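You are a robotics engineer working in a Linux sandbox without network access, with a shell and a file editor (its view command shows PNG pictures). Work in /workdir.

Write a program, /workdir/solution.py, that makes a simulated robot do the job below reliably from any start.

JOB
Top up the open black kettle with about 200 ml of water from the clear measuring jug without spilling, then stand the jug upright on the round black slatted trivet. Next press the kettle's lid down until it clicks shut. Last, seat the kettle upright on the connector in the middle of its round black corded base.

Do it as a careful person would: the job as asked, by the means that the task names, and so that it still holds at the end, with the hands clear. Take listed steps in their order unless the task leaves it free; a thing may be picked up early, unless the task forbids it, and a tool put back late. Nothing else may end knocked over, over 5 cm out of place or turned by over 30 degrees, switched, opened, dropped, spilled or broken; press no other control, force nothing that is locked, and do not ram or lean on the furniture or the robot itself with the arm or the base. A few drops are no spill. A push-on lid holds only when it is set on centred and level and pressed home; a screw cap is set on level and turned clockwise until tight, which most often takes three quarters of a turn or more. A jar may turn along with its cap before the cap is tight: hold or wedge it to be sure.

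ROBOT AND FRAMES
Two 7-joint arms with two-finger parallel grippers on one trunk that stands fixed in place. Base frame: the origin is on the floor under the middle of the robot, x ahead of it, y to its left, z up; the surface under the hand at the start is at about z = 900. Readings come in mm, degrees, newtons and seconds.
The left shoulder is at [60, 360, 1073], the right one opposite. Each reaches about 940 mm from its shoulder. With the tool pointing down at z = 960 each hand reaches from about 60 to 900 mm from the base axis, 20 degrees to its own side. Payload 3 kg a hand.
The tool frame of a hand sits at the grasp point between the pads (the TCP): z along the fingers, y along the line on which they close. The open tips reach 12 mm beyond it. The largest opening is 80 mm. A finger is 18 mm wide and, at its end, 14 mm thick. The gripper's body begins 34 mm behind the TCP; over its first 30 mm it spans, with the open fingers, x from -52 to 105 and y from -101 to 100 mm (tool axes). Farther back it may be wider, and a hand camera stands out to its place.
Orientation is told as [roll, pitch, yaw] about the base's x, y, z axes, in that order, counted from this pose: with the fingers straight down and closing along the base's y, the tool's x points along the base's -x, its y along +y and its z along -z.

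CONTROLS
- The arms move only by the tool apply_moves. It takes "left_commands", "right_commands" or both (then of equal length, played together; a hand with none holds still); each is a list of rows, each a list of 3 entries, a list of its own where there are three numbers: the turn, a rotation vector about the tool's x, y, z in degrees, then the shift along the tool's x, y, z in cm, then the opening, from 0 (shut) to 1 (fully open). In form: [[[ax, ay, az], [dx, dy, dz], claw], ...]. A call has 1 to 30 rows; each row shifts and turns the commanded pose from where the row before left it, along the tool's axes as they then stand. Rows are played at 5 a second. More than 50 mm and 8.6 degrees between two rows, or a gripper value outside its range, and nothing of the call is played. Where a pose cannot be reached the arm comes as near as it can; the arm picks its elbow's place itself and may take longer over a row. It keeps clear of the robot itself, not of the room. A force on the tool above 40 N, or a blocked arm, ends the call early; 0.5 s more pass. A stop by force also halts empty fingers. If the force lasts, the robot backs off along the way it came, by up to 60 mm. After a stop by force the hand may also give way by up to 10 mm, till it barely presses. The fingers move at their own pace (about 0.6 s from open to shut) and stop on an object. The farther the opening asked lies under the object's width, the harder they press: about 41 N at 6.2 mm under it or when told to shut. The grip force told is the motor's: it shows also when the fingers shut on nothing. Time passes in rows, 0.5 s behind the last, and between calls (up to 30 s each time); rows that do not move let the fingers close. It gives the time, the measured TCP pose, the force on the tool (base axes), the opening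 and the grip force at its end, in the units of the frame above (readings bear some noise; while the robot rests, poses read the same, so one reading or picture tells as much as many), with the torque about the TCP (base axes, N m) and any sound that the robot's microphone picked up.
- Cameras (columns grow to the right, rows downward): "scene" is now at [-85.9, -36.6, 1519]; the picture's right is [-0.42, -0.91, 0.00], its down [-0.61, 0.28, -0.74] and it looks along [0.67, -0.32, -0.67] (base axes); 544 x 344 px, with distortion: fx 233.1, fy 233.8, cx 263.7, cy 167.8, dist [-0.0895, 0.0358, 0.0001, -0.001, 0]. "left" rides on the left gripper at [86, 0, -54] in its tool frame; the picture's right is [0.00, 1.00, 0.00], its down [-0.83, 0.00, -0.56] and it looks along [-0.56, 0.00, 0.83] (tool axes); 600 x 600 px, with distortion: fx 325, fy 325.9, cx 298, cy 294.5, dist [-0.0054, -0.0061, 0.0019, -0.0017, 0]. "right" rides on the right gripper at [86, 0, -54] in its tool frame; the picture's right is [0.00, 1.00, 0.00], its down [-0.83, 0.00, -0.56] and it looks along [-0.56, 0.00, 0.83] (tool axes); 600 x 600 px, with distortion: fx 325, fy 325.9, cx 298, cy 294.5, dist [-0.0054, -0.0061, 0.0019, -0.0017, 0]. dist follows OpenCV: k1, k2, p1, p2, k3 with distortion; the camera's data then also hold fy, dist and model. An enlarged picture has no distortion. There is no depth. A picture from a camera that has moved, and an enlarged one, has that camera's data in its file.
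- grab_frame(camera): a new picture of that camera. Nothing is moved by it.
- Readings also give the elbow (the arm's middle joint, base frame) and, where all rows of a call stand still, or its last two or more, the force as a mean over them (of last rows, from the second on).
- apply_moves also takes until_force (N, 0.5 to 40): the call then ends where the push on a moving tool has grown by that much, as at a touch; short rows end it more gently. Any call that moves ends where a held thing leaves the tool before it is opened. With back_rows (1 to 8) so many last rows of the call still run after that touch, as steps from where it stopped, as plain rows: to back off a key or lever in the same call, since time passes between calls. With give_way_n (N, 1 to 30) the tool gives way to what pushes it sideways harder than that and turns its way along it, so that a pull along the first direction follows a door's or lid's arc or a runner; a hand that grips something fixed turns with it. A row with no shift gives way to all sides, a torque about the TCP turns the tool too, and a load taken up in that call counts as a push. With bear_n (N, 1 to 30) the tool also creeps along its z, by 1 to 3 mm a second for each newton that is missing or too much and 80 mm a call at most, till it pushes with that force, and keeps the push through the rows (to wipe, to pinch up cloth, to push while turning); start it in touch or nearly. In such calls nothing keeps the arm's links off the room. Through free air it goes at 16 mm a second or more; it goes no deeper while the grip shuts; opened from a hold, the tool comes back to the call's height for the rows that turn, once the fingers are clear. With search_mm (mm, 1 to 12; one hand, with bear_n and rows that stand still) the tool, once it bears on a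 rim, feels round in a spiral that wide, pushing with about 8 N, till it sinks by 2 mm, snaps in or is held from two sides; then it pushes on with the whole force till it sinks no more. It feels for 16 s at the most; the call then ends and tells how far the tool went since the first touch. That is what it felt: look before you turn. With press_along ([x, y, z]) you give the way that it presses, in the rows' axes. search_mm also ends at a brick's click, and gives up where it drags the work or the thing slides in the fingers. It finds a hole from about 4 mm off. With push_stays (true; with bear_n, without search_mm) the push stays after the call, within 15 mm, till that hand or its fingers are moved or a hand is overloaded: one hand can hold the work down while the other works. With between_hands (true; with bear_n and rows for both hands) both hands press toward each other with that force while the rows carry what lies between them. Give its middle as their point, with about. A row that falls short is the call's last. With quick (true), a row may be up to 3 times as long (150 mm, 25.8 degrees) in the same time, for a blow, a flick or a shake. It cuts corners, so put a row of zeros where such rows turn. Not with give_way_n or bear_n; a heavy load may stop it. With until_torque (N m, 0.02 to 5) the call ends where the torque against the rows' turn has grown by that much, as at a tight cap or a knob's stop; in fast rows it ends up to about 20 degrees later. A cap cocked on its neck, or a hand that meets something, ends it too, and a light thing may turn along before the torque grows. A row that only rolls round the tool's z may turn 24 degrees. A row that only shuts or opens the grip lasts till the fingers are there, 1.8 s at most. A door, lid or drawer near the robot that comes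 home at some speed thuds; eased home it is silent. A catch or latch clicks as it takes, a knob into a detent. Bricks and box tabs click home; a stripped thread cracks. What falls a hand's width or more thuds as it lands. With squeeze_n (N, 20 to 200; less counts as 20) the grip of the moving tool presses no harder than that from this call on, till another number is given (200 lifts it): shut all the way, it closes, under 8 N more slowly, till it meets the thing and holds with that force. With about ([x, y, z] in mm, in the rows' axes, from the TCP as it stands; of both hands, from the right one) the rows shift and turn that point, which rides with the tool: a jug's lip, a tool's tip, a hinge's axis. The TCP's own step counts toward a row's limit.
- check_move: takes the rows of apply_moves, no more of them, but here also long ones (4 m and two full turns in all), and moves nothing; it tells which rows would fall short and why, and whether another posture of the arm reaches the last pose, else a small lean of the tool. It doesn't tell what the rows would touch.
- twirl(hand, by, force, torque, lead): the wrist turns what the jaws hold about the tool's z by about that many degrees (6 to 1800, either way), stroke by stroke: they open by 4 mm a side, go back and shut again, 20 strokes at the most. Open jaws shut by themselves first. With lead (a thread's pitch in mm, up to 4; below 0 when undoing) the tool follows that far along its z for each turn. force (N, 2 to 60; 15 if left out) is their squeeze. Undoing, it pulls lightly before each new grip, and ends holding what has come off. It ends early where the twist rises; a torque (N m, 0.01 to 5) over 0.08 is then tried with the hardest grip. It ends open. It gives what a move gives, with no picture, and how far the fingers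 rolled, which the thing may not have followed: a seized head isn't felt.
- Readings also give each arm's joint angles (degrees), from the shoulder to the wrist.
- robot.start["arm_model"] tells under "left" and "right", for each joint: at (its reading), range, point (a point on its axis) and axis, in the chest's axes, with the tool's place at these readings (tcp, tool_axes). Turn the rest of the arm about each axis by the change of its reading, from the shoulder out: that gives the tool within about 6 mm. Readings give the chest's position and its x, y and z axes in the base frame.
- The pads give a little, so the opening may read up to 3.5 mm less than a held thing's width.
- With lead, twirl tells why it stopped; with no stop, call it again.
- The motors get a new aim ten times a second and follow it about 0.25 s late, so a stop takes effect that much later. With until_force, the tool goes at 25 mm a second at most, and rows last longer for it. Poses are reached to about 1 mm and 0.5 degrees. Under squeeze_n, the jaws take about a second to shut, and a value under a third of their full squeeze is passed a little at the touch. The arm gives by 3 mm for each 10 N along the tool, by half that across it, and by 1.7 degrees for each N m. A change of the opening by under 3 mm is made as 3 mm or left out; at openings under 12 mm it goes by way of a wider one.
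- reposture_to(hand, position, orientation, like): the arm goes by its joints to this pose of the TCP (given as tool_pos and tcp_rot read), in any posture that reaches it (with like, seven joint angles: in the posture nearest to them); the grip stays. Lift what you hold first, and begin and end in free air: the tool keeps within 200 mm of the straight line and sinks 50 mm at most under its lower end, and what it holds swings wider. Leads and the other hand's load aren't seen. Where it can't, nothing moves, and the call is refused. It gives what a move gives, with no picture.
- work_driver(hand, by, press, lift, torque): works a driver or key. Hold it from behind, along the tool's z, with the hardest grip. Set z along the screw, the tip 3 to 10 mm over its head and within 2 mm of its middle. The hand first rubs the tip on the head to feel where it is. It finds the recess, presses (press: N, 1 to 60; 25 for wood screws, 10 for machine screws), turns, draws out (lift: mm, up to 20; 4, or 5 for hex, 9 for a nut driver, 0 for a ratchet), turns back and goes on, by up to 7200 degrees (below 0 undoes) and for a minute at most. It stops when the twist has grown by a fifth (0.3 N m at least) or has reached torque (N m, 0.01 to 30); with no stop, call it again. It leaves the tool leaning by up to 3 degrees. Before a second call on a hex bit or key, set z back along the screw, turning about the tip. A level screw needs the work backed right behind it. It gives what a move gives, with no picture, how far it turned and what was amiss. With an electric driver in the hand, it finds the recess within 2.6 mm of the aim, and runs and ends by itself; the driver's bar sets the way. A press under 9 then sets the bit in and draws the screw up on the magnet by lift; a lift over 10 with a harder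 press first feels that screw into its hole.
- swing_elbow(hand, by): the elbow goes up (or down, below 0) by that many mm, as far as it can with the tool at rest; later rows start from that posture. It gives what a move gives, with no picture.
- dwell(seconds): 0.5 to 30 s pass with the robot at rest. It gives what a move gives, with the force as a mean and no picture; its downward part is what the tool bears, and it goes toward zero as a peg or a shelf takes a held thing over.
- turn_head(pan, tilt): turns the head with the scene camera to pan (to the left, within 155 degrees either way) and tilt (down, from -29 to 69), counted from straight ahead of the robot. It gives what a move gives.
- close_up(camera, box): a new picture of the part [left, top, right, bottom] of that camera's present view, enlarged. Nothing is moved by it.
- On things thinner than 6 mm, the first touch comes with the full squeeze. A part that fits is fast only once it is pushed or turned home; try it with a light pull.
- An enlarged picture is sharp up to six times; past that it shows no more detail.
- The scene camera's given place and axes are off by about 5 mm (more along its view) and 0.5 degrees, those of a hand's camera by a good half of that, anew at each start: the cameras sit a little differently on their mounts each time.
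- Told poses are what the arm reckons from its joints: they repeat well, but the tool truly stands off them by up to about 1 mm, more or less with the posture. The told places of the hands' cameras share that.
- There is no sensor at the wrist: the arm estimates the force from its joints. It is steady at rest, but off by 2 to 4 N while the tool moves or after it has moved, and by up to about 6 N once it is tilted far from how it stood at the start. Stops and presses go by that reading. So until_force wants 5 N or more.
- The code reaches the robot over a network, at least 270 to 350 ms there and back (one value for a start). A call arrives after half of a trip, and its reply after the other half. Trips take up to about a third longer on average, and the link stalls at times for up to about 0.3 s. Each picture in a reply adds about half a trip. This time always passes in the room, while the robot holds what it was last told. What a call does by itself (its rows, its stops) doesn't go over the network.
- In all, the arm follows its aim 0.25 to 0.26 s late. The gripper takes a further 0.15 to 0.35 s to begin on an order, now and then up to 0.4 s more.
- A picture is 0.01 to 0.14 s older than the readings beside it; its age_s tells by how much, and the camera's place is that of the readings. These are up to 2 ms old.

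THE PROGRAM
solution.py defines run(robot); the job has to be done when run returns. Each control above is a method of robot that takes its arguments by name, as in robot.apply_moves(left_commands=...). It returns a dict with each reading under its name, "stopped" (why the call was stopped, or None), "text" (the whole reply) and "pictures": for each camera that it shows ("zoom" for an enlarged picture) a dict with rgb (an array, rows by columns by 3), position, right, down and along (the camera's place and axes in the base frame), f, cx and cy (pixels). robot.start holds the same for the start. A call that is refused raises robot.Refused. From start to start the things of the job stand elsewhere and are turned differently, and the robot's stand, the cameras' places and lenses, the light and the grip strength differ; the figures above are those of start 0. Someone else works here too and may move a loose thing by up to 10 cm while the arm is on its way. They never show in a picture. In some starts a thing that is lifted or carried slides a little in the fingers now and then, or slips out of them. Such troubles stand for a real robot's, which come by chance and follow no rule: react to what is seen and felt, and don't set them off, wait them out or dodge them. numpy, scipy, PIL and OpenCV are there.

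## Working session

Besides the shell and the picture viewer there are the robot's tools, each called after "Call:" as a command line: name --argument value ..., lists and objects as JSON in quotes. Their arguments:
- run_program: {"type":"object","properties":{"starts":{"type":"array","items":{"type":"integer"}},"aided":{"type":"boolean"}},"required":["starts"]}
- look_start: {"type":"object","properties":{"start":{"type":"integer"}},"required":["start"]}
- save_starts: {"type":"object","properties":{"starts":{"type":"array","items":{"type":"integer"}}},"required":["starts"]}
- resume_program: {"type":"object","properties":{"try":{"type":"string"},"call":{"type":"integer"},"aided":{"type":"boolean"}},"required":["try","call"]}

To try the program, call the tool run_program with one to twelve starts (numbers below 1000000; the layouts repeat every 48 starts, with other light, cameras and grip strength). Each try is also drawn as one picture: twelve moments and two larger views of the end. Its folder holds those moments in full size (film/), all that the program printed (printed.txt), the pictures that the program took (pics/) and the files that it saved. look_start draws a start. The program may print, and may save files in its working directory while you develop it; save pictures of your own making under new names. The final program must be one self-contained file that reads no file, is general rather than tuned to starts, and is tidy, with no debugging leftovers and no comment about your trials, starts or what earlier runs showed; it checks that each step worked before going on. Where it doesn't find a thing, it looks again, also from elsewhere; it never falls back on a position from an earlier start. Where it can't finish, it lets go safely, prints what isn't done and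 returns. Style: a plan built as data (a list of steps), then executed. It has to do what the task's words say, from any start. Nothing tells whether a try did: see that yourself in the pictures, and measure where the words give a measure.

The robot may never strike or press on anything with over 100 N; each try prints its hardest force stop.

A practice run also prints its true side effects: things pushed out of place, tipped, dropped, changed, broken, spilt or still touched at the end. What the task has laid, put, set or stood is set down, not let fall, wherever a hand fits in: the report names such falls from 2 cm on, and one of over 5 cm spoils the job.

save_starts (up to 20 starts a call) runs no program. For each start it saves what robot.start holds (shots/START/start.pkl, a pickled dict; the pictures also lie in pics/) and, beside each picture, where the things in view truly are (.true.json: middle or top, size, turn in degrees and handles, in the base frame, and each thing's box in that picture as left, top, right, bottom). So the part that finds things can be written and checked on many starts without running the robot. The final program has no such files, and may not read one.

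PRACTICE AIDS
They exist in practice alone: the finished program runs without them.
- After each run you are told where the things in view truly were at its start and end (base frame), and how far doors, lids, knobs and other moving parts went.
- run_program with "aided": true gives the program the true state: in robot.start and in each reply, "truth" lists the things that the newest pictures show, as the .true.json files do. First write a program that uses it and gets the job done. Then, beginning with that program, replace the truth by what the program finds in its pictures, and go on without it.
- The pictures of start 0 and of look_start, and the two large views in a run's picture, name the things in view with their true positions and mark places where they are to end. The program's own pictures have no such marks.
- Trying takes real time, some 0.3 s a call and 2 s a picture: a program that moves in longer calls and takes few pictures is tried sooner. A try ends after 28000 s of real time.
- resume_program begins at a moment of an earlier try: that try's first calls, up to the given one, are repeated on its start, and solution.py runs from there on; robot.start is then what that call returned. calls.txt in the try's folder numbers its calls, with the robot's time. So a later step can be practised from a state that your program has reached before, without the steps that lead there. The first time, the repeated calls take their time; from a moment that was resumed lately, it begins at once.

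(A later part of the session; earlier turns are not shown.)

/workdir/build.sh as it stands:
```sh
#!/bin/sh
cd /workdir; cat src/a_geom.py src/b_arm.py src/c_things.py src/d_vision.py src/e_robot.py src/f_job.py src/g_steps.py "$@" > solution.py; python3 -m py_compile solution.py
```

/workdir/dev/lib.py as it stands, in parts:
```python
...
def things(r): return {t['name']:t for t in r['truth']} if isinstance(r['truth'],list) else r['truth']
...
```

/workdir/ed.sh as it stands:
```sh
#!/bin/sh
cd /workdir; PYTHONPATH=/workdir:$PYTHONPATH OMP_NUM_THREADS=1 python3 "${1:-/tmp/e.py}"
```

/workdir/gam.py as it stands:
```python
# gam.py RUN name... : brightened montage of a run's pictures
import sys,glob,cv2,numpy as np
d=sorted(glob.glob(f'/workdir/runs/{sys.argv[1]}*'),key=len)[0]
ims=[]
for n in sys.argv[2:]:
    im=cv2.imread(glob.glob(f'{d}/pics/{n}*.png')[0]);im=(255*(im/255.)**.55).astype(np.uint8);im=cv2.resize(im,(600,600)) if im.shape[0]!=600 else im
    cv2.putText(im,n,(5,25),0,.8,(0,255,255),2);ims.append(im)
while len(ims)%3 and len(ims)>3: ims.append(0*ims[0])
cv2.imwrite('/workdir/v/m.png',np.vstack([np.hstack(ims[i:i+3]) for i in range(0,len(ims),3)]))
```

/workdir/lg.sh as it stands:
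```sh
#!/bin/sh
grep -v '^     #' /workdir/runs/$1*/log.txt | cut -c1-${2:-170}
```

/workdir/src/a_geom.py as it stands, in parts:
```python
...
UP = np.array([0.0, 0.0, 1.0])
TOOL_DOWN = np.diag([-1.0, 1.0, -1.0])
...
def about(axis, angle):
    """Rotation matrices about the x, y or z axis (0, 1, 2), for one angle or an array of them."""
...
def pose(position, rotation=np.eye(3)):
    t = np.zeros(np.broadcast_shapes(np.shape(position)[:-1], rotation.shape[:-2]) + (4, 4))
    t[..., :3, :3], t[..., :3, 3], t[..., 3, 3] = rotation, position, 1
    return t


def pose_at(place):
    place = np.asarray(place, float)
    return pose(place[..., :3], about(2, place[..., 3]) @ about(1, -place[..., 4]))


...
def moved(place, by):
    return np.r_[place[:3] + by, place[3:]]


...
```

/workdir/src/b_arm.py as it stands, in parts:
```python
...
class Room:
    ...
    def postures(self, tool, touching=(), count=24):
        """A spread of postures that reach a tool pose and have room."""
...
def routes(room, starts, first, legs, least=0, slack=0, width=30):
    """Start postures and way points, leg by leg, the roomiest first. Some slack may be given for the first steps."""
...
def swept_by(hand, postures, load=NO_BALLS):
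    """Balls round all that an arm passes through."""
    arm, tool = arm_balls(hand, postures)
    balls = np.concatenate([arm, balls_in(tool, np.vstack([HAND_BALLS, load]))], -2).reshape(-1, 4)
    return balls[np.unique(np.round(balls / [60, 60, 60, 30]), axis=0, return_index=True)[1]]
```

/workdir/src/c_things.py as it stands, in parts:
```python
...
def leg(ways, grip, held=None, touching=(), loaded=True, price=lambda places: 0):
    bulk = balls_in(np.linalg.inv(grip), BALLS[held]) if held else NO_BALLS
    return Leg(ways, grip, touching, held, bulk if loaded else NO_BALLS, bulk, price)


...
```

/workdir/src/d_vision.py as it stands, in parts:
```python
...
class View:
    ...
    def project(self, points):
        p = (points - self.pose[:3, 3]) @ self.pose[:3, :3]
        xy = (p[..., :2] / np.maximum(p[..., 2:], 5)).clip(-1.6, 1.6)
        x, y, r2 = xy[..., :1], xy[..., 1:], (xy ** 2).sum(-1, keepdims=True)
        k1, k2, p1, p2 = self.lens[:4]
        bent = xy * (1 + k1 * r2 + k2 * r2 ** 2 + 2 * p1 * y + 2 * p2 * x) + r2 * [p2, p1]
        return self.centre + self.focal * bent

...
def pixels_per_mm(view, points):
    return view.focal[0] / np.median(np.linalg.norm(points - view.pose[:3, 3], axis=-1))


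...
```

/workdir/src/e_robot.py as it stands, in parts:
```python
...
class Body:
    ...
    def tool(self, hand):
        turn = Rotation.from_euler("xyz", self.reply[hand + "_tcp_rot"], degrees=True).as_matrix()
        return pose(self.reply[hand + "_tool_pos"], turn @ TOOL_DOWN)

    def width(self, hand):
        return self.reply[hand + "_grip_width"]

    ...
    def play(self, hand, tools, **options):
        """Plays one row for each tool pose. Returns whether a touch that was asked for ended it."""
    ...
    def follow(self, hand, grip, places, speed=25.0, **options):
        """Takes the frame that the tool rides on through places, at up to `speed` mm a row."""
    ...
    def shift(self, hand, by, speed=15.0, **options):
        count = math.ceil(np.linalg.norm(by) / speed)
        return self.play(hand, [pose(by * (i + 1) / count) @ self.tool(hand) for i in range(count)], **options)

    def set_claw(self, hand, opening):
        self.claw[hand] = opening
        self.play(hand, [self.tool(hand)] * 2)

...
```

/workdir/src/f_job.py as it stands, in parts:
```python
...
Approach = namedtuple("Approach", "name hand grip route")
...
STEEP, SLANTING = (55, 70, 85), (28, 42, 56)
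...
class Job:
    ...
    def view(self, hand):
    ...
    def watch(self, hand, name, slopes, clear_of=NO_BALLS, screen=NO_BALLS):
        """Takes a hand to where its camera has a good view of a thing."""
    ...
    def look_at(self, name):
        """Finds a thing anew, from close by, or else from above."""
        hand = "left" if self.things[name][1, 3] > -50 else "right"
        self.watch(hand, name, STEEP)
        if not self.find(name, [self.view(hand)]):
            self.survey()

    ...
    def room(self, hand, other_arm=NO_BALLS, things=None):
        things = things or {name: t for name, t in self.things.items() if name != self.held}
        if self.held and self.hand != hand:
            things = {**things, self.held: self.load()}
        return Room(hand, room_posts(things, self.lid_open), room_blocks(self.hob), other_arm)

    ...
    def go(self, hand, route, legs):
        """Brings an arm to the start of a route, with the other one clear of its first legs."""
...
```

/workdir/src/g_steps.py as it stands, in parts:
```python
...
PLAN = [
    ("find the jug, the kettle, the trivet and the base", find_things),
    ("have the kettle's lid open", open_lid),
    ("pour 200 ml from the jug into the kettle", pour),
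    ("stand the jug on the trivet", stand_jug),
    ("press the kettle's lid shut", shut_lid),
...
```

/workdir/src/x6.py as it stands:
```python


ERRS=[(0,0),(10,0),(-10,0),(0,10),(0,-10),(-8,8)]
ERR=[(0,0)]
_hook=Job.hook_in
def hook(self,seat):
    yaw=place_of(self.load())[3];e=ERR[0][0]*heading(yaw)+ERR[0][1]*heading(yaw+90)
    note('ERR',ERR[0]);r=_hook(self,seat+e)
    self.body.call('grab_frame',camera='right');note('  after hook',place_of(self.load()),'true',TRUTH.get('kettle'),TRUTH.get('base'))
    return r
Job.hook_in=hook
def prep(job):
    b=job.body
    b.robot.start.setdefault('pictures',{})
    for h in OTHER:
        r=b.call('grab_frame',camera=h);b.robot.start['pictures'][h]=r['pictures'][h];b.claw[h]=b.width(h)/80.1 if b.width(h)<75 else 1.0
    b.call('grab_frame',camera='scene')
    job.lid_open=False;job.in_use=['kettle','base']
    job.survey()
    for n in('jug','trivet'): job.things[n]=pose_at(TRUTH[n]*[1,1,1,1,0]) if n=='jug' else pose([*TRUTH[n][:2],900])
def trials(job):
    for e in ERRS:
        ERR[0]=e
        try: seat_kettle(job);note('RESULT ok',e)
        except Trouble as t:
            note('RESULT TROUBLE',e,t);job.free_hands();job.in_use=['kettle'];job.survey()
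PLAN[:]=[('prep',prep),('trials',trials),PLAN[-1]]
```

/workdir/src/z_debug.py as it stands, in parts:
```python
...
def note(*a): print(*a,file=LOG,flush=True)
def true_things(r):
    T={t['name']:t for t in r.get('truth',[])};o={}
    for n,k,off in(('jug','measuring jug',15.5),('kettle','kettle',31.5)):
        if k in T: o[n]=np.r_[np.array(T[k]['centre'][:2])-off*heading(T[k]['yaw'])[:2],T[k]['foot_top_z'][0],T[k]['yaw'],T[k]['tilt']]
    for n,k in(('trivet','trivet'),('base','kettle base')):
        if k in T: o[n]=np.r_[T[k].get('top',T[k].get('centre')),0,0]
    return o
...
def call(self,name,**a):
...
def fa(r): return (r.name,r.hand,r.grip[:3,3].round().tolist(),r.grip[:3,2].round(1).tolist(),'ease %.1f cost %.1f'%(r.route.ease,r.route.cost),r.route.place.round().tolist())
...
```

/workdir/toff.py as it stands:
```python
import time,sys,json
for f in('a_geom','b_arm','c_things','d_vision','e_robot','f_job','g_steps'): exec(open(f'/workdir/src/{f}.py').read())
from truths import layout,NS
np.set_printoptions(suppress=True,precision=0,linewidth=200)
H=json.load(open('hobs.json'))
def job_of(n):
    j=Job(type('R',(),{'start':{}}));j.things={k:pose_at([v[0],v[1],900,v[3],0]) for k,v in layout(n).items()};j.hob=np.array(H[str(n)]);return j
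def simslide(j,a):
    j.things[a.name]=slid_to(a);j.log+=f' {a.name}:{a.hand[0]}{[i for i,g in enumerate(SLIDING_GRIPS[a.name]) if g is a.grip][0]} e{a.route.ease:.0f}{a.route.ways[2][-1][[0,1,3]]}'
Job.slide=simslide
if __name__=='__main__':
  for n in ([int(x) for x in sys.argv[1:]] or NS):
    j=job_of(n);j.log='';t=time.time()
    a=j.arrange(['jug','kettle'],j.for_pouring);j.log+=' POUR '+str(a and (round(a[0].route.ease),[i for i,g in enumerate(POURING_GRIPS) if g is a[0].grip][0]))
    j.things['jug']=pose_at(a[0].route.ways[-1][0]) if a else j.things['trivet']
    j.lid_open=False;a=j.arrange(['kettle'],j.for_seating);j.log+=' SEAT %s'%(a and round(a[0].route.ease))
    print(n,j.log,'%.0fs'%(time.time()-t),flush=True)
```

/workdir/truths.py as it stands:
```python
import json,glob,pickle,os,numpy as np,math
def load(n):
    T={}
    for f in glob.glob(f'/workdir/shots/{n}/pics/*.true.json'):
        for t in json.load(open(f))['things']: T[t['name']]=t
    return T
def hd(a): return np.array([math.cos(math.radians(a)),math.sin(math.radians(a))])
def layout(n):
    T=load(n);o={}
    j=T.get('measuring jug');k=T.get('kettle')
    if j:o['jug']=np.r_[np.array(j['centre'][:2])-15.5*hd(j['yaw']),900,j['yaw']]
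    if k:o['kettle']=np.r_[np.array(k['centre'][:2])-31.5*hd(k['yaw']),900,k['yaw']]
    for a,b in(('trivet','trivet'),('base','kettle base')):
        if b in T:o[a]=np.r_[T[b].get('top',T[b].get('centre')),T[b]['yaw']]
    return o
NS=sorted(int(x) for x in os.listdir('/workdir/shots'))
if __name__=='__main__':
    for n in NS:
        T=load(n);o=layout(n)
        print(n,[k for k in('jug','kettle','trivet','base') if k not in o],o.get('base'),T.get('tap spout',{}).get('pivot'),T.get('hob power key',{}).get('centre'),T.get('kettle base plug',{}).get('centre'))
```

```bash
cd /workdir && python3 - <<'EOF'
from truths import *
H=json.load(open('hobs.json'))
for n in (3,5,0,33,25,36,13,26,29,40,27,44):
    T=load(n);print(n,layout(n)['base'],'wall',H[str(n)][0]+498,'hob y',H[str(n)][1],[ (k,v.get('centre')) for k,v in T.items() if 'plug' in k or 'sock' in k or 'cord' in k], T['trivet'])
print(load(3).keys())
EOF
```

```text
3 [830. 255. 917. 140.] wall 950.0 hob y -400.0 [('kettle base plug', [938.0, 400.0, 1090.0])] {'name': 'trivet', 'top': [657.0, -240.0, 918.0], 'size': [122.0, 122.0], 'yaw': 177.0}
5 [939. 284. 917.  93.] wall 1050.0 hob y -400.0 [] {'name': 'trivet', 'top': [703.0, -244.0, 918.0], 'size': [122.0, 122.0], 'yaw': 86.0}
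0 [804. 193. 917.  18.] wall 1000.0 hob y -450.0 [] {'name': 'trivet', 'top': [768.0, -304.0, 918.0], 'size': [122.0, 122.0], 'yaw': -91.0}
33 [846. 293. 917.  46.] wall 1100.0 hob y -350.0 [] {'name': 'trivet', 'top': [494.0, -131.0, 918.0], 'size': [122.0, 122.0], 'yaw': -91.0}
25 [891. 323. 917. 159.] wall 1000.0 hob y -350.0 [] {'name': 'trivet', 'top': [600.0, -190.0, 918.0], 'size': [122.0, 122.0], 'yaw': -90.0}
36 [848. 358. 917.  40.] wall 950.0 hob y -350.0 [] {'name': 'trivet', 'top': [560.0, -154.0, 918.0], 'size': [122.0, 122.0], 'yaw': -124.0}
13 [ 869.  276.  906. -115.] wall 1000.0 hob y -400.0 [] {'name': 'trivet', 'centre': [628.0, -174.0, 909.0], 'size': [180.0, 180.0, 18.0], 'yaw': 167.0, 'tilt': 0, 'foot_top_z': [900.0, 918.0], 'box': [96, 226, 191, 308]}
26 [933. 326. 906. -45.] wall 1050.0 hob y -400.0 [] {'name': 'trivet', 'top': [661.0, -187.0, 918.0], 'size': [122.0, 122.0], 'yaw': -124.0}
29 [977. 321. 906. -40.] wall 1100.0 hob y -400.0 [] {'name': 'trivet', 'top': [715.0, -68.0, 918.0], 'size': [122.0, 122.0], 'yaw': -72.0}
40 [946. 306. 906. -80.] wall 1050.0 hob y -400.0 [] {'name': 'trivet', 'top': [592.0, -171.0, 918.0], 'size': [122.0, 122.0], 'yaw': -173.0}
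27 [930. 391. 924. 113.] wall 1050.0 hob y -350.0 [] {'name': 'trivet', 'top': [672.0, -46.0, 918.0], 'size': [122.0, 122.0], 'yaw': -3.0}
44 [824. 344. 923. 135.] wall 950.0 hob y -400.0 [] {'name': 'trivet', 'top': [569.0, -136.0, 918.0], 'size': [122.0, 122.0], 'yaw': 99.0}
dict_keys(['measuring jug', 'kettle', 'trivet', 'kettle lid', 'kettle base', 'tap spout', 'tap lever', 'kettle base plug'])
```

```bash
cd /workdir && cat > src/x7.py <<'EOF'


def zoom(job,hand,c,r=130):
    v=job.view(hand);u=v.project(c);r=r*pixels_per_mm(v,c[None])
    job.body.call('close_up',camera=hand,box=[int(x) for x in np.clip((u[0]-r,u[1]-r,u[0]+r,u[1]+r),0,599)])
    note('  truth base',[t for t in job.body.call('grab_frame',camera=hand)['truth'] if t['name']=='kettle base'])
def trials(job):
    b=job.body;c=job.things['base'][:3,3]
    job.look_at('base');zoom(job,'left',c+20*UP)
    job.watch('right','base',SLANTING);zoom(job,'right',c+50*UP,170)
    job.watch('left','base',(20,28));zoom(job,'left',c+50*UP,170)
    c=job.things['base'][:3,3]
    found=[]
    for turned in (0,180):
        grip=pose([86,0,30.5],about(2,90+turned)@TOOL_DOWN)
        for yaw in range(90,300,15):
            first=np.r_[c+60*UP,yaw,0];room=job.room('left')
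            legs=[leg(lambda p:[[moved(p,-60*UP)]],grip,touching=['base']),leg(lambda p:[[p+[0,0,0,-100,0]]],grip,touching=['base']),leg(lambda p:[[moved(p,60*UP)]],grip,touching=['base'])]
            found+=[Approach('base','left',grip,r) for r in routes(room,room.postures(pose_at(first)@grip,['base'],6),first,legs)]
    a=max(found,key=worth);note(fa(a),a.route.ways)
    b.set_claw('left',0.4);job.go('left',a.route,3)
    b.follow('left',a.grip,a.route.ways[0],8);b.set_claw('left',0.0);note('w',b.width('left'),b.reply['left_ft_force'])
    zoom(job,'right',c+50*UP,170)
    p=a.route.ways[0][0]
    for t in (-33,-66,-100):
        b.follow('left',a.grip,[p+[0,0,0,t,0]],8);note('w',b.width('left'),b.reply['left_ft_force']);zoom(job,'right',c+50*UP,170)
    b.set_claw('left',0.4);b.shift('left',60*UP)
    job.look_at('base');zoom(job,'left',c+20*UP)
PLAN[1:]=[('trials',trials),PLAN[-1]]
ATTEMPTS=1
EOF
./build.sh src/x7.py src/z_debug.py
```

```text
(no output)
```

Call:
run_program --starts '[3]' --aided true

```text
start 3: the program ran to its end; ended at 74 s after 34 calls; force stops 0; side effects: none; picture: runs/042_start3/film.png
truly, at the start (base frame, mm): measuring jug middle [279.0, -183.0, 972.0], turned 171.0 degrees; kettle middle [428.0, 90.0, 998.0], turned 43.0 degrees; trivet top [657.0, -240.0, 918.0], turned 177.0 degrees; kettle lid middle [444.0, 105.0, 1156.0], turned to 81.8 degrees (shut 0.0, open 82.0); kettle base top [830.0, 255.0, 917.0], turned 140.0 degrees; tap spout middle [612.0, 590.0, 1172.0], turned to 0.0 degrees (shut 0.0, open 60.0); tap lever middle [690.0, 530.0, 972.0], turned to 0.0 degrees (shut 0.0, open 40.0); kettle base plug middle [938.0, 400.0, 1090.0], turned -90.0 degrees
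truly, at the end (base frame, mm): measuring jug middle [279.0, -183.0, 972.0], turned 171.0 degrees; kettle middle [428.0, 90.0, 998.0], turned 43.0 degrees; trivet top [657.0, -240.0, 918.0], turned 177.0 degrees; kettle lid middle [444.0, 105.0, 1156.0], turned to 81.8 degrees (shut 0.0, open 82.0); kettle base top [830.0, 255.0, 917.0], turned 140.0 degrees; tap spout middle [612.0, 590.0, 1172.0], turned to 0.0 degrees (shut 0.0, open 60.0); slotted turner middle [333.0, -620.0, 916.0], turned 0.0 degrees; whisk middle [290.0, -700.0, 926.0], turned 0.0 degrees; left zone key middle [474.0, -590.0, 905.0], slid to -0.0 (shut 0.0, open 2.0); right zone key middle [474.0, -700.0, 905.0], slid to -0.0 (shut 0.0, open 2.0); plus key middle [474.0, -525.0, 905.0], slid to -0.0 (shut 0.0, open 2.0); minus key middle [474.0, -485.0, 905.0], slid to -0.0 (shut 0.0, open 2.0); hob power key middle [474.0, -440.0, 905.0], slid to -0.0 (shut 0.0, open 2.0)
truly, parts that move: kettle lid turns from 0 (shut) to 82 (open) degrees: 81.8 at the start, 81.8 to 81.8 on the way, 81.8 at the end; tap spout turns from 0 (shut) to 60 (open) degrees: 0 at the start, 0 to 0 on the way, 0 at the end; tap lever turns from 0 (shut) to 40 (open) degrees: 0 at the start, 0 to 0 on the way, 0 at the end; kettle switch turns from 0 (shut) to 14 (open) degrees: 0 at the start, 0 to 0 on the way, 0 at the end; left zone key slides from 0 (shut) to 2 (open) mm: -0 at the start, -0 to -0 on the way, -0 at the end; right zone key slides from 0 (shut) to 2 (open) mm: -0 at the start, -0 to -0 on the way, -0 at the end; plus key slides from 0 (shut) to 2 (open) mm: -0 at the start, -0 to -0 on the way, -0 at the end; minus key slides from 0 (shut) to 2 (open) mm: -0 at the start, -0 to -0 on the way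, -0 at the end
Trouble while trying to trials: close_up was refused: the box must be [left, top, right, bottom].
Not done: trials.
```

```bash
cd /workdir && ./lg.sh 042 220 | tail -22; ls runs/042*/pics/*zoom*.png; python3 gam.py 042 $(ls runs/042*/pics/*zoom*.png | xargs -n1 basename | sed 's/.png//')
```

```text
== find the jug, the kettle, the trivet and the base t 0.0 call 0
  search hob [ 451.8 -400.5   -0. ] 0.82 201 | [ 518.5 -400.5   -0. ] 0.60 183 err 
  search open kettle [406.2  68.7  42.9] 0.92 296 | [406.1  68.6  92.4] 0.61 250 err [ 1.2  0.1 -0.1]
  search jug [ 294.  -184.6  170.4] 0.99 138 | [ 582.  -146.6    8.5] 0.48 107 err [-0.3  0.8 -0.6]
  search trivet [ 658.  -240.2   -0. ] 0.99 128 | [822. 252.  -0.] 0.81 97 err [ 1.  -0.2 -0. ]
  search base [ 659.7 -241.   897.4    5.7] 0.95 132 | [831.7 254.8 900.1   0.8] 1.00 99 err [-170.3 -496.     0.1]
  lid open 0.89 54
== trials t 3.5 call 4
  watch left base [ 786.  295. 1164.] 32.8s
  search base [831.5 255.1 900.4   0.4] 0.99 144 | [873.  206.6 898.4   3.2] 0.42 135 err [ 1.5  0.1 -0. ]
  truth base [{'name': 'kettle base', 'top': [830.0, 255.0, 917.0], 'size': [20.0, 20.0], 'yaw': 140.0}, {'name': 'kettle base', 'centre': [830.0, 255.0, 911.0], 'size': [179.0, 179.0, 23.0], 'yaw': 90.0, 'tilt': 0, 'foo
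  watch right base [ 766.   64. 1071.] 8.3s
  truth base [{'name': 'kettle base', 'top': [830.0, 255.0, 917.0], 'size': [20.0, 20.0], 'yaw': 140.0}, {'name': 'kettle base', 'centre': [830.0, 255.0, 911.0], 'size': [179.0, 179.0, 23.0], 'yaw': 90.0, 'tilt': 0, 'foo
  watch left base [ 653.  320. 1086.] 9.6s
  truth base [{'name': 'kettle base', 'top': [830.0, 255.0, 917.0], 'size': [20.0, 20.0], 'yaw': 140.0}, {'name': 'kettle base', 'centre': [830.0, 255.0, 911.0], 'size': [179.0, 179.0, 23.0], 'yaw': 90.0, 'tilt': 0, 'foo
('base', 'left', [86.0, 0.0, 30.0], [0.0, 0.0, -1.0], 'ease 8.5 cost 0.7', [831.0, 255.0, 960.0, 80.0, 0.0]) [array([[831.5, 255. , 900.5, 180. ,   0. ]]), array([[831.5, 255. , 900.5,  80. ,   0. ]]), array([[831.5, 255
w 0.0 [0.1, -0.9, -0.7]
   ! refused close_up e_up was refused: the box must be [left, top, right, bottom] None [ 36.5  39.  -34.5  90.4  24.7  58.4  84.9] -> 0 0 other [-40.6 -24.8   0.6 109.8   0.1  95.1  -0.1]
TROUBLE close_up was refused: the box must be [left, top, right, bottom] call 29
end t 74.2
runs/042_start3/pics/010_zoom.png
runs/042_start3/pics/016_zoom.png
runs/042_start3/pics/022_zoom.png
```

View /workdir/v/m.png

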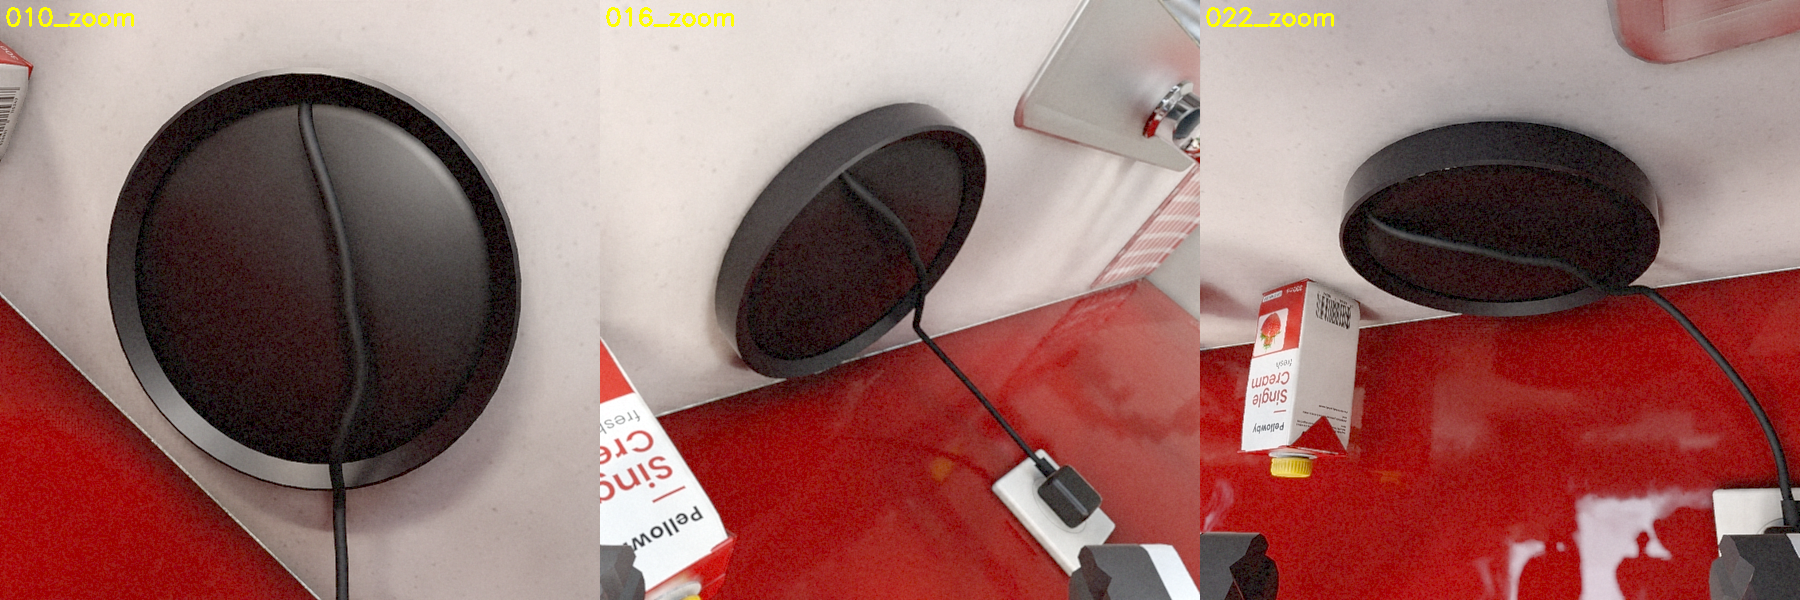

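```bash
cd /workdir && cat > src/x7.py <<'EOF'


def zoom(job,hand,c,r=130):
    v=job.view(hand);u=v.project(c);r=r*pixels_per_mm(v,c[None])
    try: job.body.call('close_up',camera=hand,box=[int(x) for x in np.clip((u[0]-r,u[1]-r,u[0]+r,u[1]+r),0,599)])
    except Trouble: pass
    note('  truth base',[(t['top'],t['yaw']) for t in job.body.call('grab_frame',camera=hand)['truth'] if t['name']=='kettle base' and 'top' in t])
def trials(job):
    b=job.body;c=job.things['base'][:3,3]
    found=[];T=-110
    for turned in (0,180):
        grip=pose([50,0,29],about(2,turned)@TOOL_DOWN)
        for yaw in (150,165,180):
            first=np.r_[c+60*UP,yaw,0];room=job.room('left')
            legs=[leg(lambda p:[[moved(p,-60*UP)]],grip,touching=['base']),leg(lambda p:[[p+[0,0,0,T,0]]],grip,touching=['base']),leg(lambda p:[[moved(p,60*UP)]],grip,touching=['base'])]
            found+=[Approach('base','left',grip,r) for r in routes(room,room.postures(pose_at(first)@grip,['base'],6),first,legs)]
    a=max(found,key=worth);note(fa(a),a.route.ways)
    b.set_claw('left',1.0);job.go('left',a.route,3)
    job.watch('right','base',SLANTING,swept_by('left',np.vstack(a.route.trail)))
    p=a.route.ways[0][0]
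    b.follow('left',a.grip,[moved(p,8*UP)],8);b.shift('left',-15*UP,1.5,until_force=6);note('touch',b.tool('left')[:3,3],b.reply['left_ft_force'])
    zoom(job,'right',c+50*UP,170)
    for t in (T/3,2*T/3,T):
        p[2]=b.tool('left')[2,3]-29
        b.follow('left',a.grip,[p+[0,0,0,t,0]],10,bear_n=15);note('at',b.tool('left')[:3,3],b.reply['left_ft_force'],b.reply['left_ft_torque']);zoom(job,'right',c+50*UP,170)
    b.shift('left',60*UP)
    job.look_at('base');zoom(job,'left',c+20*UP)
PLAN[1:]=[('trials',trials)]
ATTEMPTS=1
EOF
./build.sh src/x7.py src/z_debug.py
```

```text
(no output)
```

Call:
run_program --starts '[3]' --aided true

```text
start 3: the program crashed; ended at 5 s after 4 calls; force stops 0; side effects: none; picture: runs/043_start3/film.png
truly, at the start (base frame, mm): measuring jug middle [279.0, -183.0, 972.0], turned 171.0 degrees; kettle middle [428.0, 90.0, 998.0], turned 43.0 degrees; trivet top [657.0, -240.0, 918.0], turned 177.0 degrees; kettle lid middle [444.0, 105.0, 1156.0], turned to 81.8 degrees (shut 0.0, open 82.0); kettle base top [830.0, 255.0, 917.0], turned 140.0 degrees; tap spout middle [612.0, 590.0, 1172.0], turned to 0.0 degrees (shut 0.0, open 60.0); tap lever middle [690.0, 530.0, 972.0], turned to 0.0 degrees (shut 0.0, open 40.0); kettle base plug middle [938.0, 400.0, 1090.0], turned -90.0 degrees
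truly, at the end (base frame, mm): measuring jug middle [279.0, -183.0, 972.0], turned 171.0 degrees; kettle middle [428.0, 90.0, 998.0], turned 43.0 degrees; trivet top [657.0, -240.0, 918.0], turned 177.0 degrees; kettle lid middle [444.0, 105.0, 1156.0], turned to 81.8 degrees (shut 0.0, open 82.0); kettle base top [830.0, 255.0, 917.0], turned 140.0 degrees
truly, parts that move: kettle lid turns from 0 (shut) to 82 (open) degrees: 81.8 at the start, 81.8 to 81.8 on the way, 81.8 at the end; tap spout turns from 0 (shut) to 60 (open) degrees: 0 at the start, 0 to 0 on the way, 0 at the end; tap lever turns from 0 (shut) to 40 (open) degrees: 0 at the start, 0 to 0 on the way, 0 at the end
Traceback (most recent call last):
  File "solution.py", line 1696, in run
    try: _run(robot)
         ~~~~^^^^^^^
  File "solution.py", line 1580, in run
    if not attempt(job, what, step, ATTEMPTS):
           ~~~~~~~^^^^^^^^^^^^^^^^^^^^^^^^^^^
  File "solution.py", line 1568, in attempt
    step(job)
    ~~~~^^^^^
  File "solution.py", line 1687, in g
    try: return step(job)
                ~~~~^^^^^
  File "solution.py", line 1602, in trials
    a=max(found,key=worth);note(fa(a),a.route.ways)
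ValueError: max() iterable argument is empty
```

```bash
cd /workdir && cat > /tmp/t.py <<'EOF'
import sys;sys.argv=sys.argv[:1]
exec(open('/workdir/toff.py').read().split("if __name__")[0])
for n in (3,5):
  job=job_of(n);c=job.things['base'][:3,3];room=job.room('left')
  job.things['jug']=job.things['trivet']
  for T in(-40,40):
   for r0 in (50,):
    for turned in (0,180):
        grip=pose([r0,0,29],about(2,turned)@TOOL_DOWN);o=[]
        for yaw in range(120,300,20):
            first=np.r_[c+60*UP,yaw,0]
            legs=[leg(lambda p:[[moved(p,-60*UP)]],grip,touching=['base']),leg(lambda p:[[p+[0,0,0,T,0]]],grip,touching=['base']),leg(lambda p:[[moved(p,60*UP)]],grip,touching=['base'])]
            R=routes(room,room.postures(pose_at(first)@grip,['base'],6),first,legs)
            o.append(round(R[0].ease) if R else '-')
        print(n,T,r0,turned,o)
EOF
./ed.sh /tmp/t.py
```

```text
3 -40 50 0 [3, '-', '-', 7, 7, 7, 7, 7, 3]
3 -40 50 180 [3, 7, 7, 7, 7, 7, 7, 5, '-']
3 40 50 0 ['-', 7, 7, 7, 7, 7, 3, '-', '-']
3 40 50 180 [7, 7, 7, 7, 7, 5, '-', '-', '-']
5 -40 50 0 ['-', '-', '-', '-', '-', '-', '-', '-', '-']
5 -40 50 180 ['-', '-', '-', '-', '-', '-', '-', '-', '-']
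5 40 50 0 ['-', '-', '-', '-', '-', '-', '-', '-', '-']
5 40 50 180 ['-', '-', '-', '-', '-', '-', '-', '-', '-']
```

```bash
cd /workdir && python3 - <<'EOF'
s=open('src/x7.py').read()
s=s.replace("T=-110","T=-50").replace("(150,165,180)","(200,215,230)")
a=s.index("    b.follow('left',a.grip,[moved(p,8*UP)],8)");e=s.index("    job.look_at('base');zoom(job,'left'")
s=s[:a]+'''    for k in range(3):
        p[2]=c[2]
        b.follow('left',a.grip,[moved(p,25*UP),moved(p,8*UP)],12);b.shift('left',-15*UP,1.5,until_force=6);note('touch',b.tool('left')[:3,3],b.reply['left_ft_force'])
        p[2]=b.tool('left')[2,3]-29
        b.play('left',[b.tool('left')]*4,bear_n=15)
        p[2]=b.tool('left')[2,3]-29
        b.follow('left',a.grip,[p+[0,0,0,T,0]],10,bear_n=15);note('at',b.tool('left')[:3,3],b.reply['left_ft_force'],b.reply['left_ft_torque'])
        b.shift('left',25*UP);zoom(job,'right',c+50*UP,170)
    b.shift('left',40*UP)
'''+s[e:]
open('src/x7.py','w').write(s)
EOF
./build.sh src/x7.py src/z_debug.py
```

```text
(no output)
```

Call:
run_program --starts '[3]' --aided true

```text
start 3: the program ran to its end; ended at 108 s after 44 calls; force stops 0; side effects: kettle base was pushed out of place; picture: runs/044_start3/film.png
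truly, at the start (base frame, mm): measuring jug middle [279.0, -183.0, 972.0], turned 171.0 degrees; kettle middle [428.0, 90.0, 998.0], turned 43.0 degrees; trivet top [657.0, -240.0, 918.0], turned 177.0 degrees; kettle lid middle [444.0, 105.0, 1156.0], turned to 81.8 degrees (shut 0.0, open 82.0); kettle base top [830.0, 255.0, 917.0], turned 140.0 degrees; tap spout middle [612.0, 590.0, 1172.0], turned to 0.0 degrees (shut 0.0, open 60.0); tap lever middle [690.0, 530.0, 972.0], turned to 0.0 degrees (shut 0.0, open 40.0); kettle base plug middle [938.0, 400.0, 1090.0], turned -90.0 degrees
truly, at the end (base frame, mm): measuring jug middle [279.0, -183.0, 972.0], turned 171.0 degrees; kettle middle [428.0, 90.0, 998.0], turned 43.0 degrees; trivet top [657.0, -240.0, 918.0], turned 177.0 degrees; kettle lid middle [444.0, 105.0, 1156.0], turned to 81.8 degrees (shut 0.0, open 82.0); kettle base top [822.0, 274.0, 917.0], turned 28.0 degrees; egg dish middle [785.0, -40.0, 934.0], turned -90.0 degrees; egg middle [784.0, -21.0, 929.0], turned 86.0 degrees; egg middle [790.0, -62.0, 928.0], turned -127.0 degrees; lid middle [880.0, 80.0, 1031.0], turned -78.0 degrees; kettle base plug middle [938.0, 400.0, 1090.0], turned -90.0 degrees; kettle base cord middle [886.0, 337.0, 960.0]; single cream carton middle [880.0, 80.0, 966.0], turned -78.0 degrees; kettle base middle [822.0, 274.0, 911.0], turned -22.0 degrees; trivet middle [657.0, -240.0, 909.0], turned 177.0 degrees; salt pot middle [890.0, -185.0, 923.0], turned -90.0 degrees; tap lever middle [690.0, 530.0, 972.0], turned to 0.0 degrees (shut 0.0, open 40.0)
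truly, parts that move: kettle lid turns from 0 (shut) to 82 (open) degrees: 81.8 at the start, 81.8 to 81.8 on the way, 81.8 at the end; tap spout turns from 0 (shut) to 60 (open) degrees: 0 at the start, 0 to 0 on the way, 0 at the end; tap lever turns from 0 (shut) to 40 (open) degrees: 0 at the start, 0 to 0 on the way, 0 at the end; kettle switch turns from 0 (shut) to 14 (open) degrees: 0 at the start, 0 to 0 on the way, 0 at the end
Done.
```

```bash
cd /workdir && ./lg.sh 044 200 | tail -22; python3 gam.py 044 $(ls runs/044*/pics/*zoom*.png | xargs -n1 basename | sed 's/.png//')
```

```text
  search trivet [ 657.9 -240.2   -0. ] 0.99 128 | [822. 252.  -0.] 0.81 97 err [ 0.9 -0.2 -0. ]
  search base [ 659.6 -241.1  897.4    5.6] 0.95 132 | [831.5 254.8 900.2   0.9] 1.00 99 err [-170.4 -496.1    0.1]
  lid open 0.89 54
== trials t 3.5 call 4
('base', 'left', [50.0, 0.0, 29.0], [0.0, 0.0, -1.0], 'ease 7.6 cost 0.4', [832.0, 255.0, 960.0, 180.0, 0.0]) [array([[831.5, 254.8, 900.2, 230. ,   0. ]]), array([[831.5, 254.8, 900.2, 180. ,   0. ]]
  watch right base [ 714.  -29. 1127.] 8.1s
   ! apply_moves stopped in row 9 (left hand): the force on the tool changed by as much as was asked; the commanded pose now lies on the row's line, as far along as the tool got []
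touch [799.2 216.5 928.3] [0.5, -0.6, 1.6]
at [780.7 255.  928.2] [0.7, -6.6, 14.6] [0.1, 0.2, 0.23]
  truth base [([832.0, 261.0, 917.0], 99.0)]
   ! apply_moves stopped in row 5 (left hand): the force on the tool changed by as much as was asked; the commanded pose now lies on the row's line, as far along as the tool got []
touch [798.9 216.2 935. ] [0.8, -0.2, 1.4]
at [779.9 255.4 932.6] [-4.8, -3.5, 14.3] [0.11, 0.09, 0.41]
  truth base [([843.0, 262.0, 917.0], 59.0)]
   ! apply_moves stopped in row 4 (left hand): the force on the tool changed by as much as was asked; the commanded pose now lies on the row's line, as far along as the tool got []
touch [799.5 216.3 935.7] [0.8, -1.0, 1.6]
at [780.8 253.9 935.3] [4.9, -5.4, 14.6] [-0.94, -0.1, 0.06]
  truth base [([822.0, 274.0, 917.0], 28.0)]
  watch left base [ 737.  255. 1154.] 3.9s
  search base [822.6 273.6 899.8   0.2] 0.98 143 | [877.5 271.1 898.6   4.3] 0.50 120 err [ 0.6 -0.4 -0. ]
  truth base [([822.0, 274.0, 917.0], 28.0)]
end t 104.6
```

View /workdir/v/m.png

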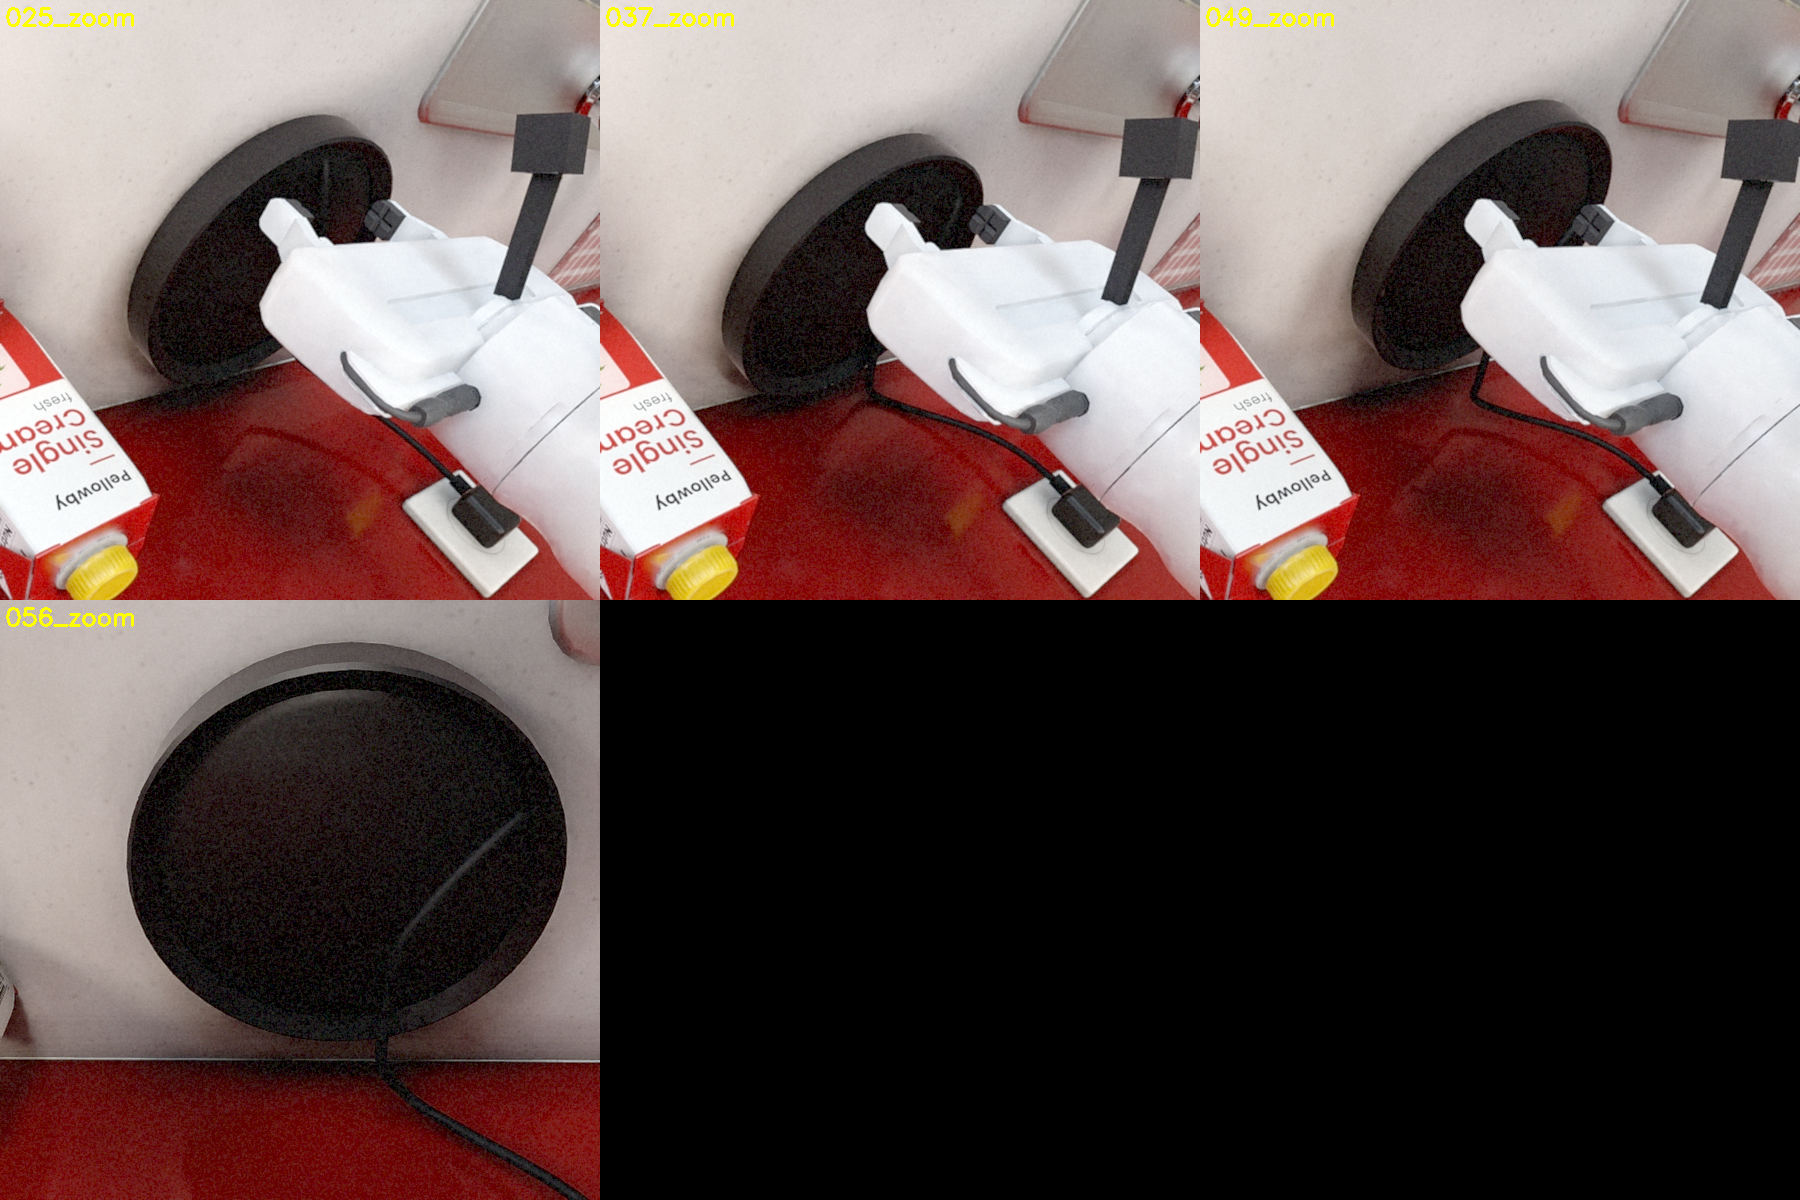

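```bash
cd /workdir && grep -n '^==' runs/039_start176*/log.txt | cut -c1-150; sed -i "s/        if k in T: o\[n\]=np.r_\[T\[k\].get('top',T\[k\].get('centre')),0,0\]/        if k in T: o[n]=np.r_[T[k].get('top',T[k].get('centre')),0,0]/" src/z_debug.py; sed -i 's/^ERRS=.*/ERRS=[(0,0),(10,0),(-10,0),(0,10),(0,-10)]/' src/x6.py; ./build.sh src/x6.py src/z_debug.py;  grep -n "seat the" -A3 runs/039_start176*/log.txt | head -5 | cut -c1-150; sed -n 60,100p runs/039_start176/calls.txt | tr '\n' ';'
```

```text
1:== find the jug, the kettle, the trivet and the base t 0.0 call 0
13:== have the kettle's lid open t 3.8 call 4
14:== pour 200 ml from the jug into the kettle t 3.8 call 4
56:== pour 200 ml from the jug into the kettle t 156.1 call 47
98:== stand the jug on the trivet t 343.1 call 101
116:== press the kettle's lid shut t 374.3 call 115
124:== seat the kettle on its base t 406.5 call 127
160:== seat the kettle on its base t 494.6 call 168
189:== take the hands clear t 562.0 call 202
124:== seat the kettle on its base t 406.5 call 127
125-  watch left base [ 654.  302. 1164.] 5.9s
126-  search base [660.5 237.6 900.2   2.5] 0.96 143 | [763.9 121.  897.9   2.5] 0.19 141 err 
127-     #37 call 129
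--
60 218.0 s apply_moves;61 220.1 s apply_moves;62 222.7 s apply_moves;63 224.5 s apply_moves;64 227.0 s reposture_to;65 227.3 s grab_frame;66 232.7 s apply_moves;67 236.1 s reposture_to;68 238.5 s reposture_to;69 240.7 s reposture_to;70 242.5 s reposture_to;71 244.2 s reposture_to;72 244.6 s grab_frame;73 247.9 s apply_moves;74 249.7 s apply_moves;75 252.4 s apply_moves;76 252.7 s grab_frame;77 257.6 s reposture_to;78 258.0 s grab_frame;79 264.8 s apply_moves;80 270.4 s apply_moves;81 270.8 s grab_frame;82 271.4 s grab_frame;83 276.5 s apply_moves;84 276.9 s grab_frame;85 282.5 s apply_moves;86 282.9 s grab_frame;87 289.5 s apply_moves;88 294.4 s apply_moves;89 294.8 s grab_frame;90 299.6 s apply_moves;91 304.6 s dwell;92 304.9 s grab_frame;93 311.1 s apply_moves;94 312.9 s dwell;95 316.2 s apply_moves;96 322.7 s apply_moves;97 328.6 s apply_moves;98 334.5 s apply_moves;99 340.3 s apply_moves;100 343.1 s dwell;
```

Call:
resume_program --try "039_start176" --call 127 --aided true

```text
start 176: the program ran to its end; ended at 822 s after 190 calls; force stops 0; side effects: spilled 79 ml or g; something was spilt; picture: runs/045_start176/film.png
truly, at the start (base frame, mm): measuring jug middle [332.0, -204.0, 972.0], turned -11.0 degrees; kettle middle [291.0, 92.0, 998.0], turned 16.0 degrees; trivet top [585.0, -183.0, 918.0], turned 11.0 degrees; kettle lid middle [312.0, 98.0, 1156.0], turned to 81.8 degrees (shut 0.0, open 82.0); kettle base top [657.0, 235.0, 917.0], turned -2.0 degrees
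truly, at the end (base frame, mm): measuring jug middle [591.0, -205.0, 990.0], turned -77.0 degrees; kettle middle [625.0, 230.0, 1014.0], turned -164.0 degrees; kettle lid middle [652.0, 238.0, 1115.0], turned to -0.0 degrees (shut 0.0, open 82.0); tap spout middle [612.0, 640.0, 1172.0], turned to 0.0 degrees (shut 0.0, open 60.0); slotted turner middle [333.0, -570.0, 916.0], turned 0.0 degrees; whisk middle [290.0, -650.0, 926.0], turned 0.0 degrees; right zone key middle [474.0, -650.0, 905.0], slid to -0.0 (shut 0.0, open 2.0); left zone key middle [474.0, -540.0, 905.0], slid to -0.0 (shut 0.0, open 2.0); plus key middle [474.0, -475.0, 905.0], slid to -0.0 (shut 0.0, open 2.0)
truly, parts that move: kettle lid turns from 0 (shut) to 82 (open) degrees: 81.8 at the start, -0 to 81.9 on the way, -0 at the end; hob power key slides from 0 (shut) to 2 (open) mm: -0 at the start, -0 to -0 on the way, -0 at the end; kettle switch turns from 0 (shut) to 14 (open) degrees: 0 at the start, 0 to 0 on the way, 0 at the end; minus key slides from 0 (shut) to 2 (open) mm: -0 at the start, -0 to -0 on the way, -0 at the end; plus key slides from 0 (shut) to 2 (open) mm: -0 at the start, -0 to -0 on the way, -0 at the end; top drawer unit drawer slides from 0 (shut) to 635 (open) mm: 0 at the start, 0 to 0 on the way, 0 at the end; left zone key slides from 0 (shut) to 2 (open) mm: -0 at the start, -0 to -0 on the way, -0 at the end; tap spout turns from 0 (shut) to 60 (open) degrees: 0 at the start, 0 to 0 on the way, 0 at the end
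Done.
```

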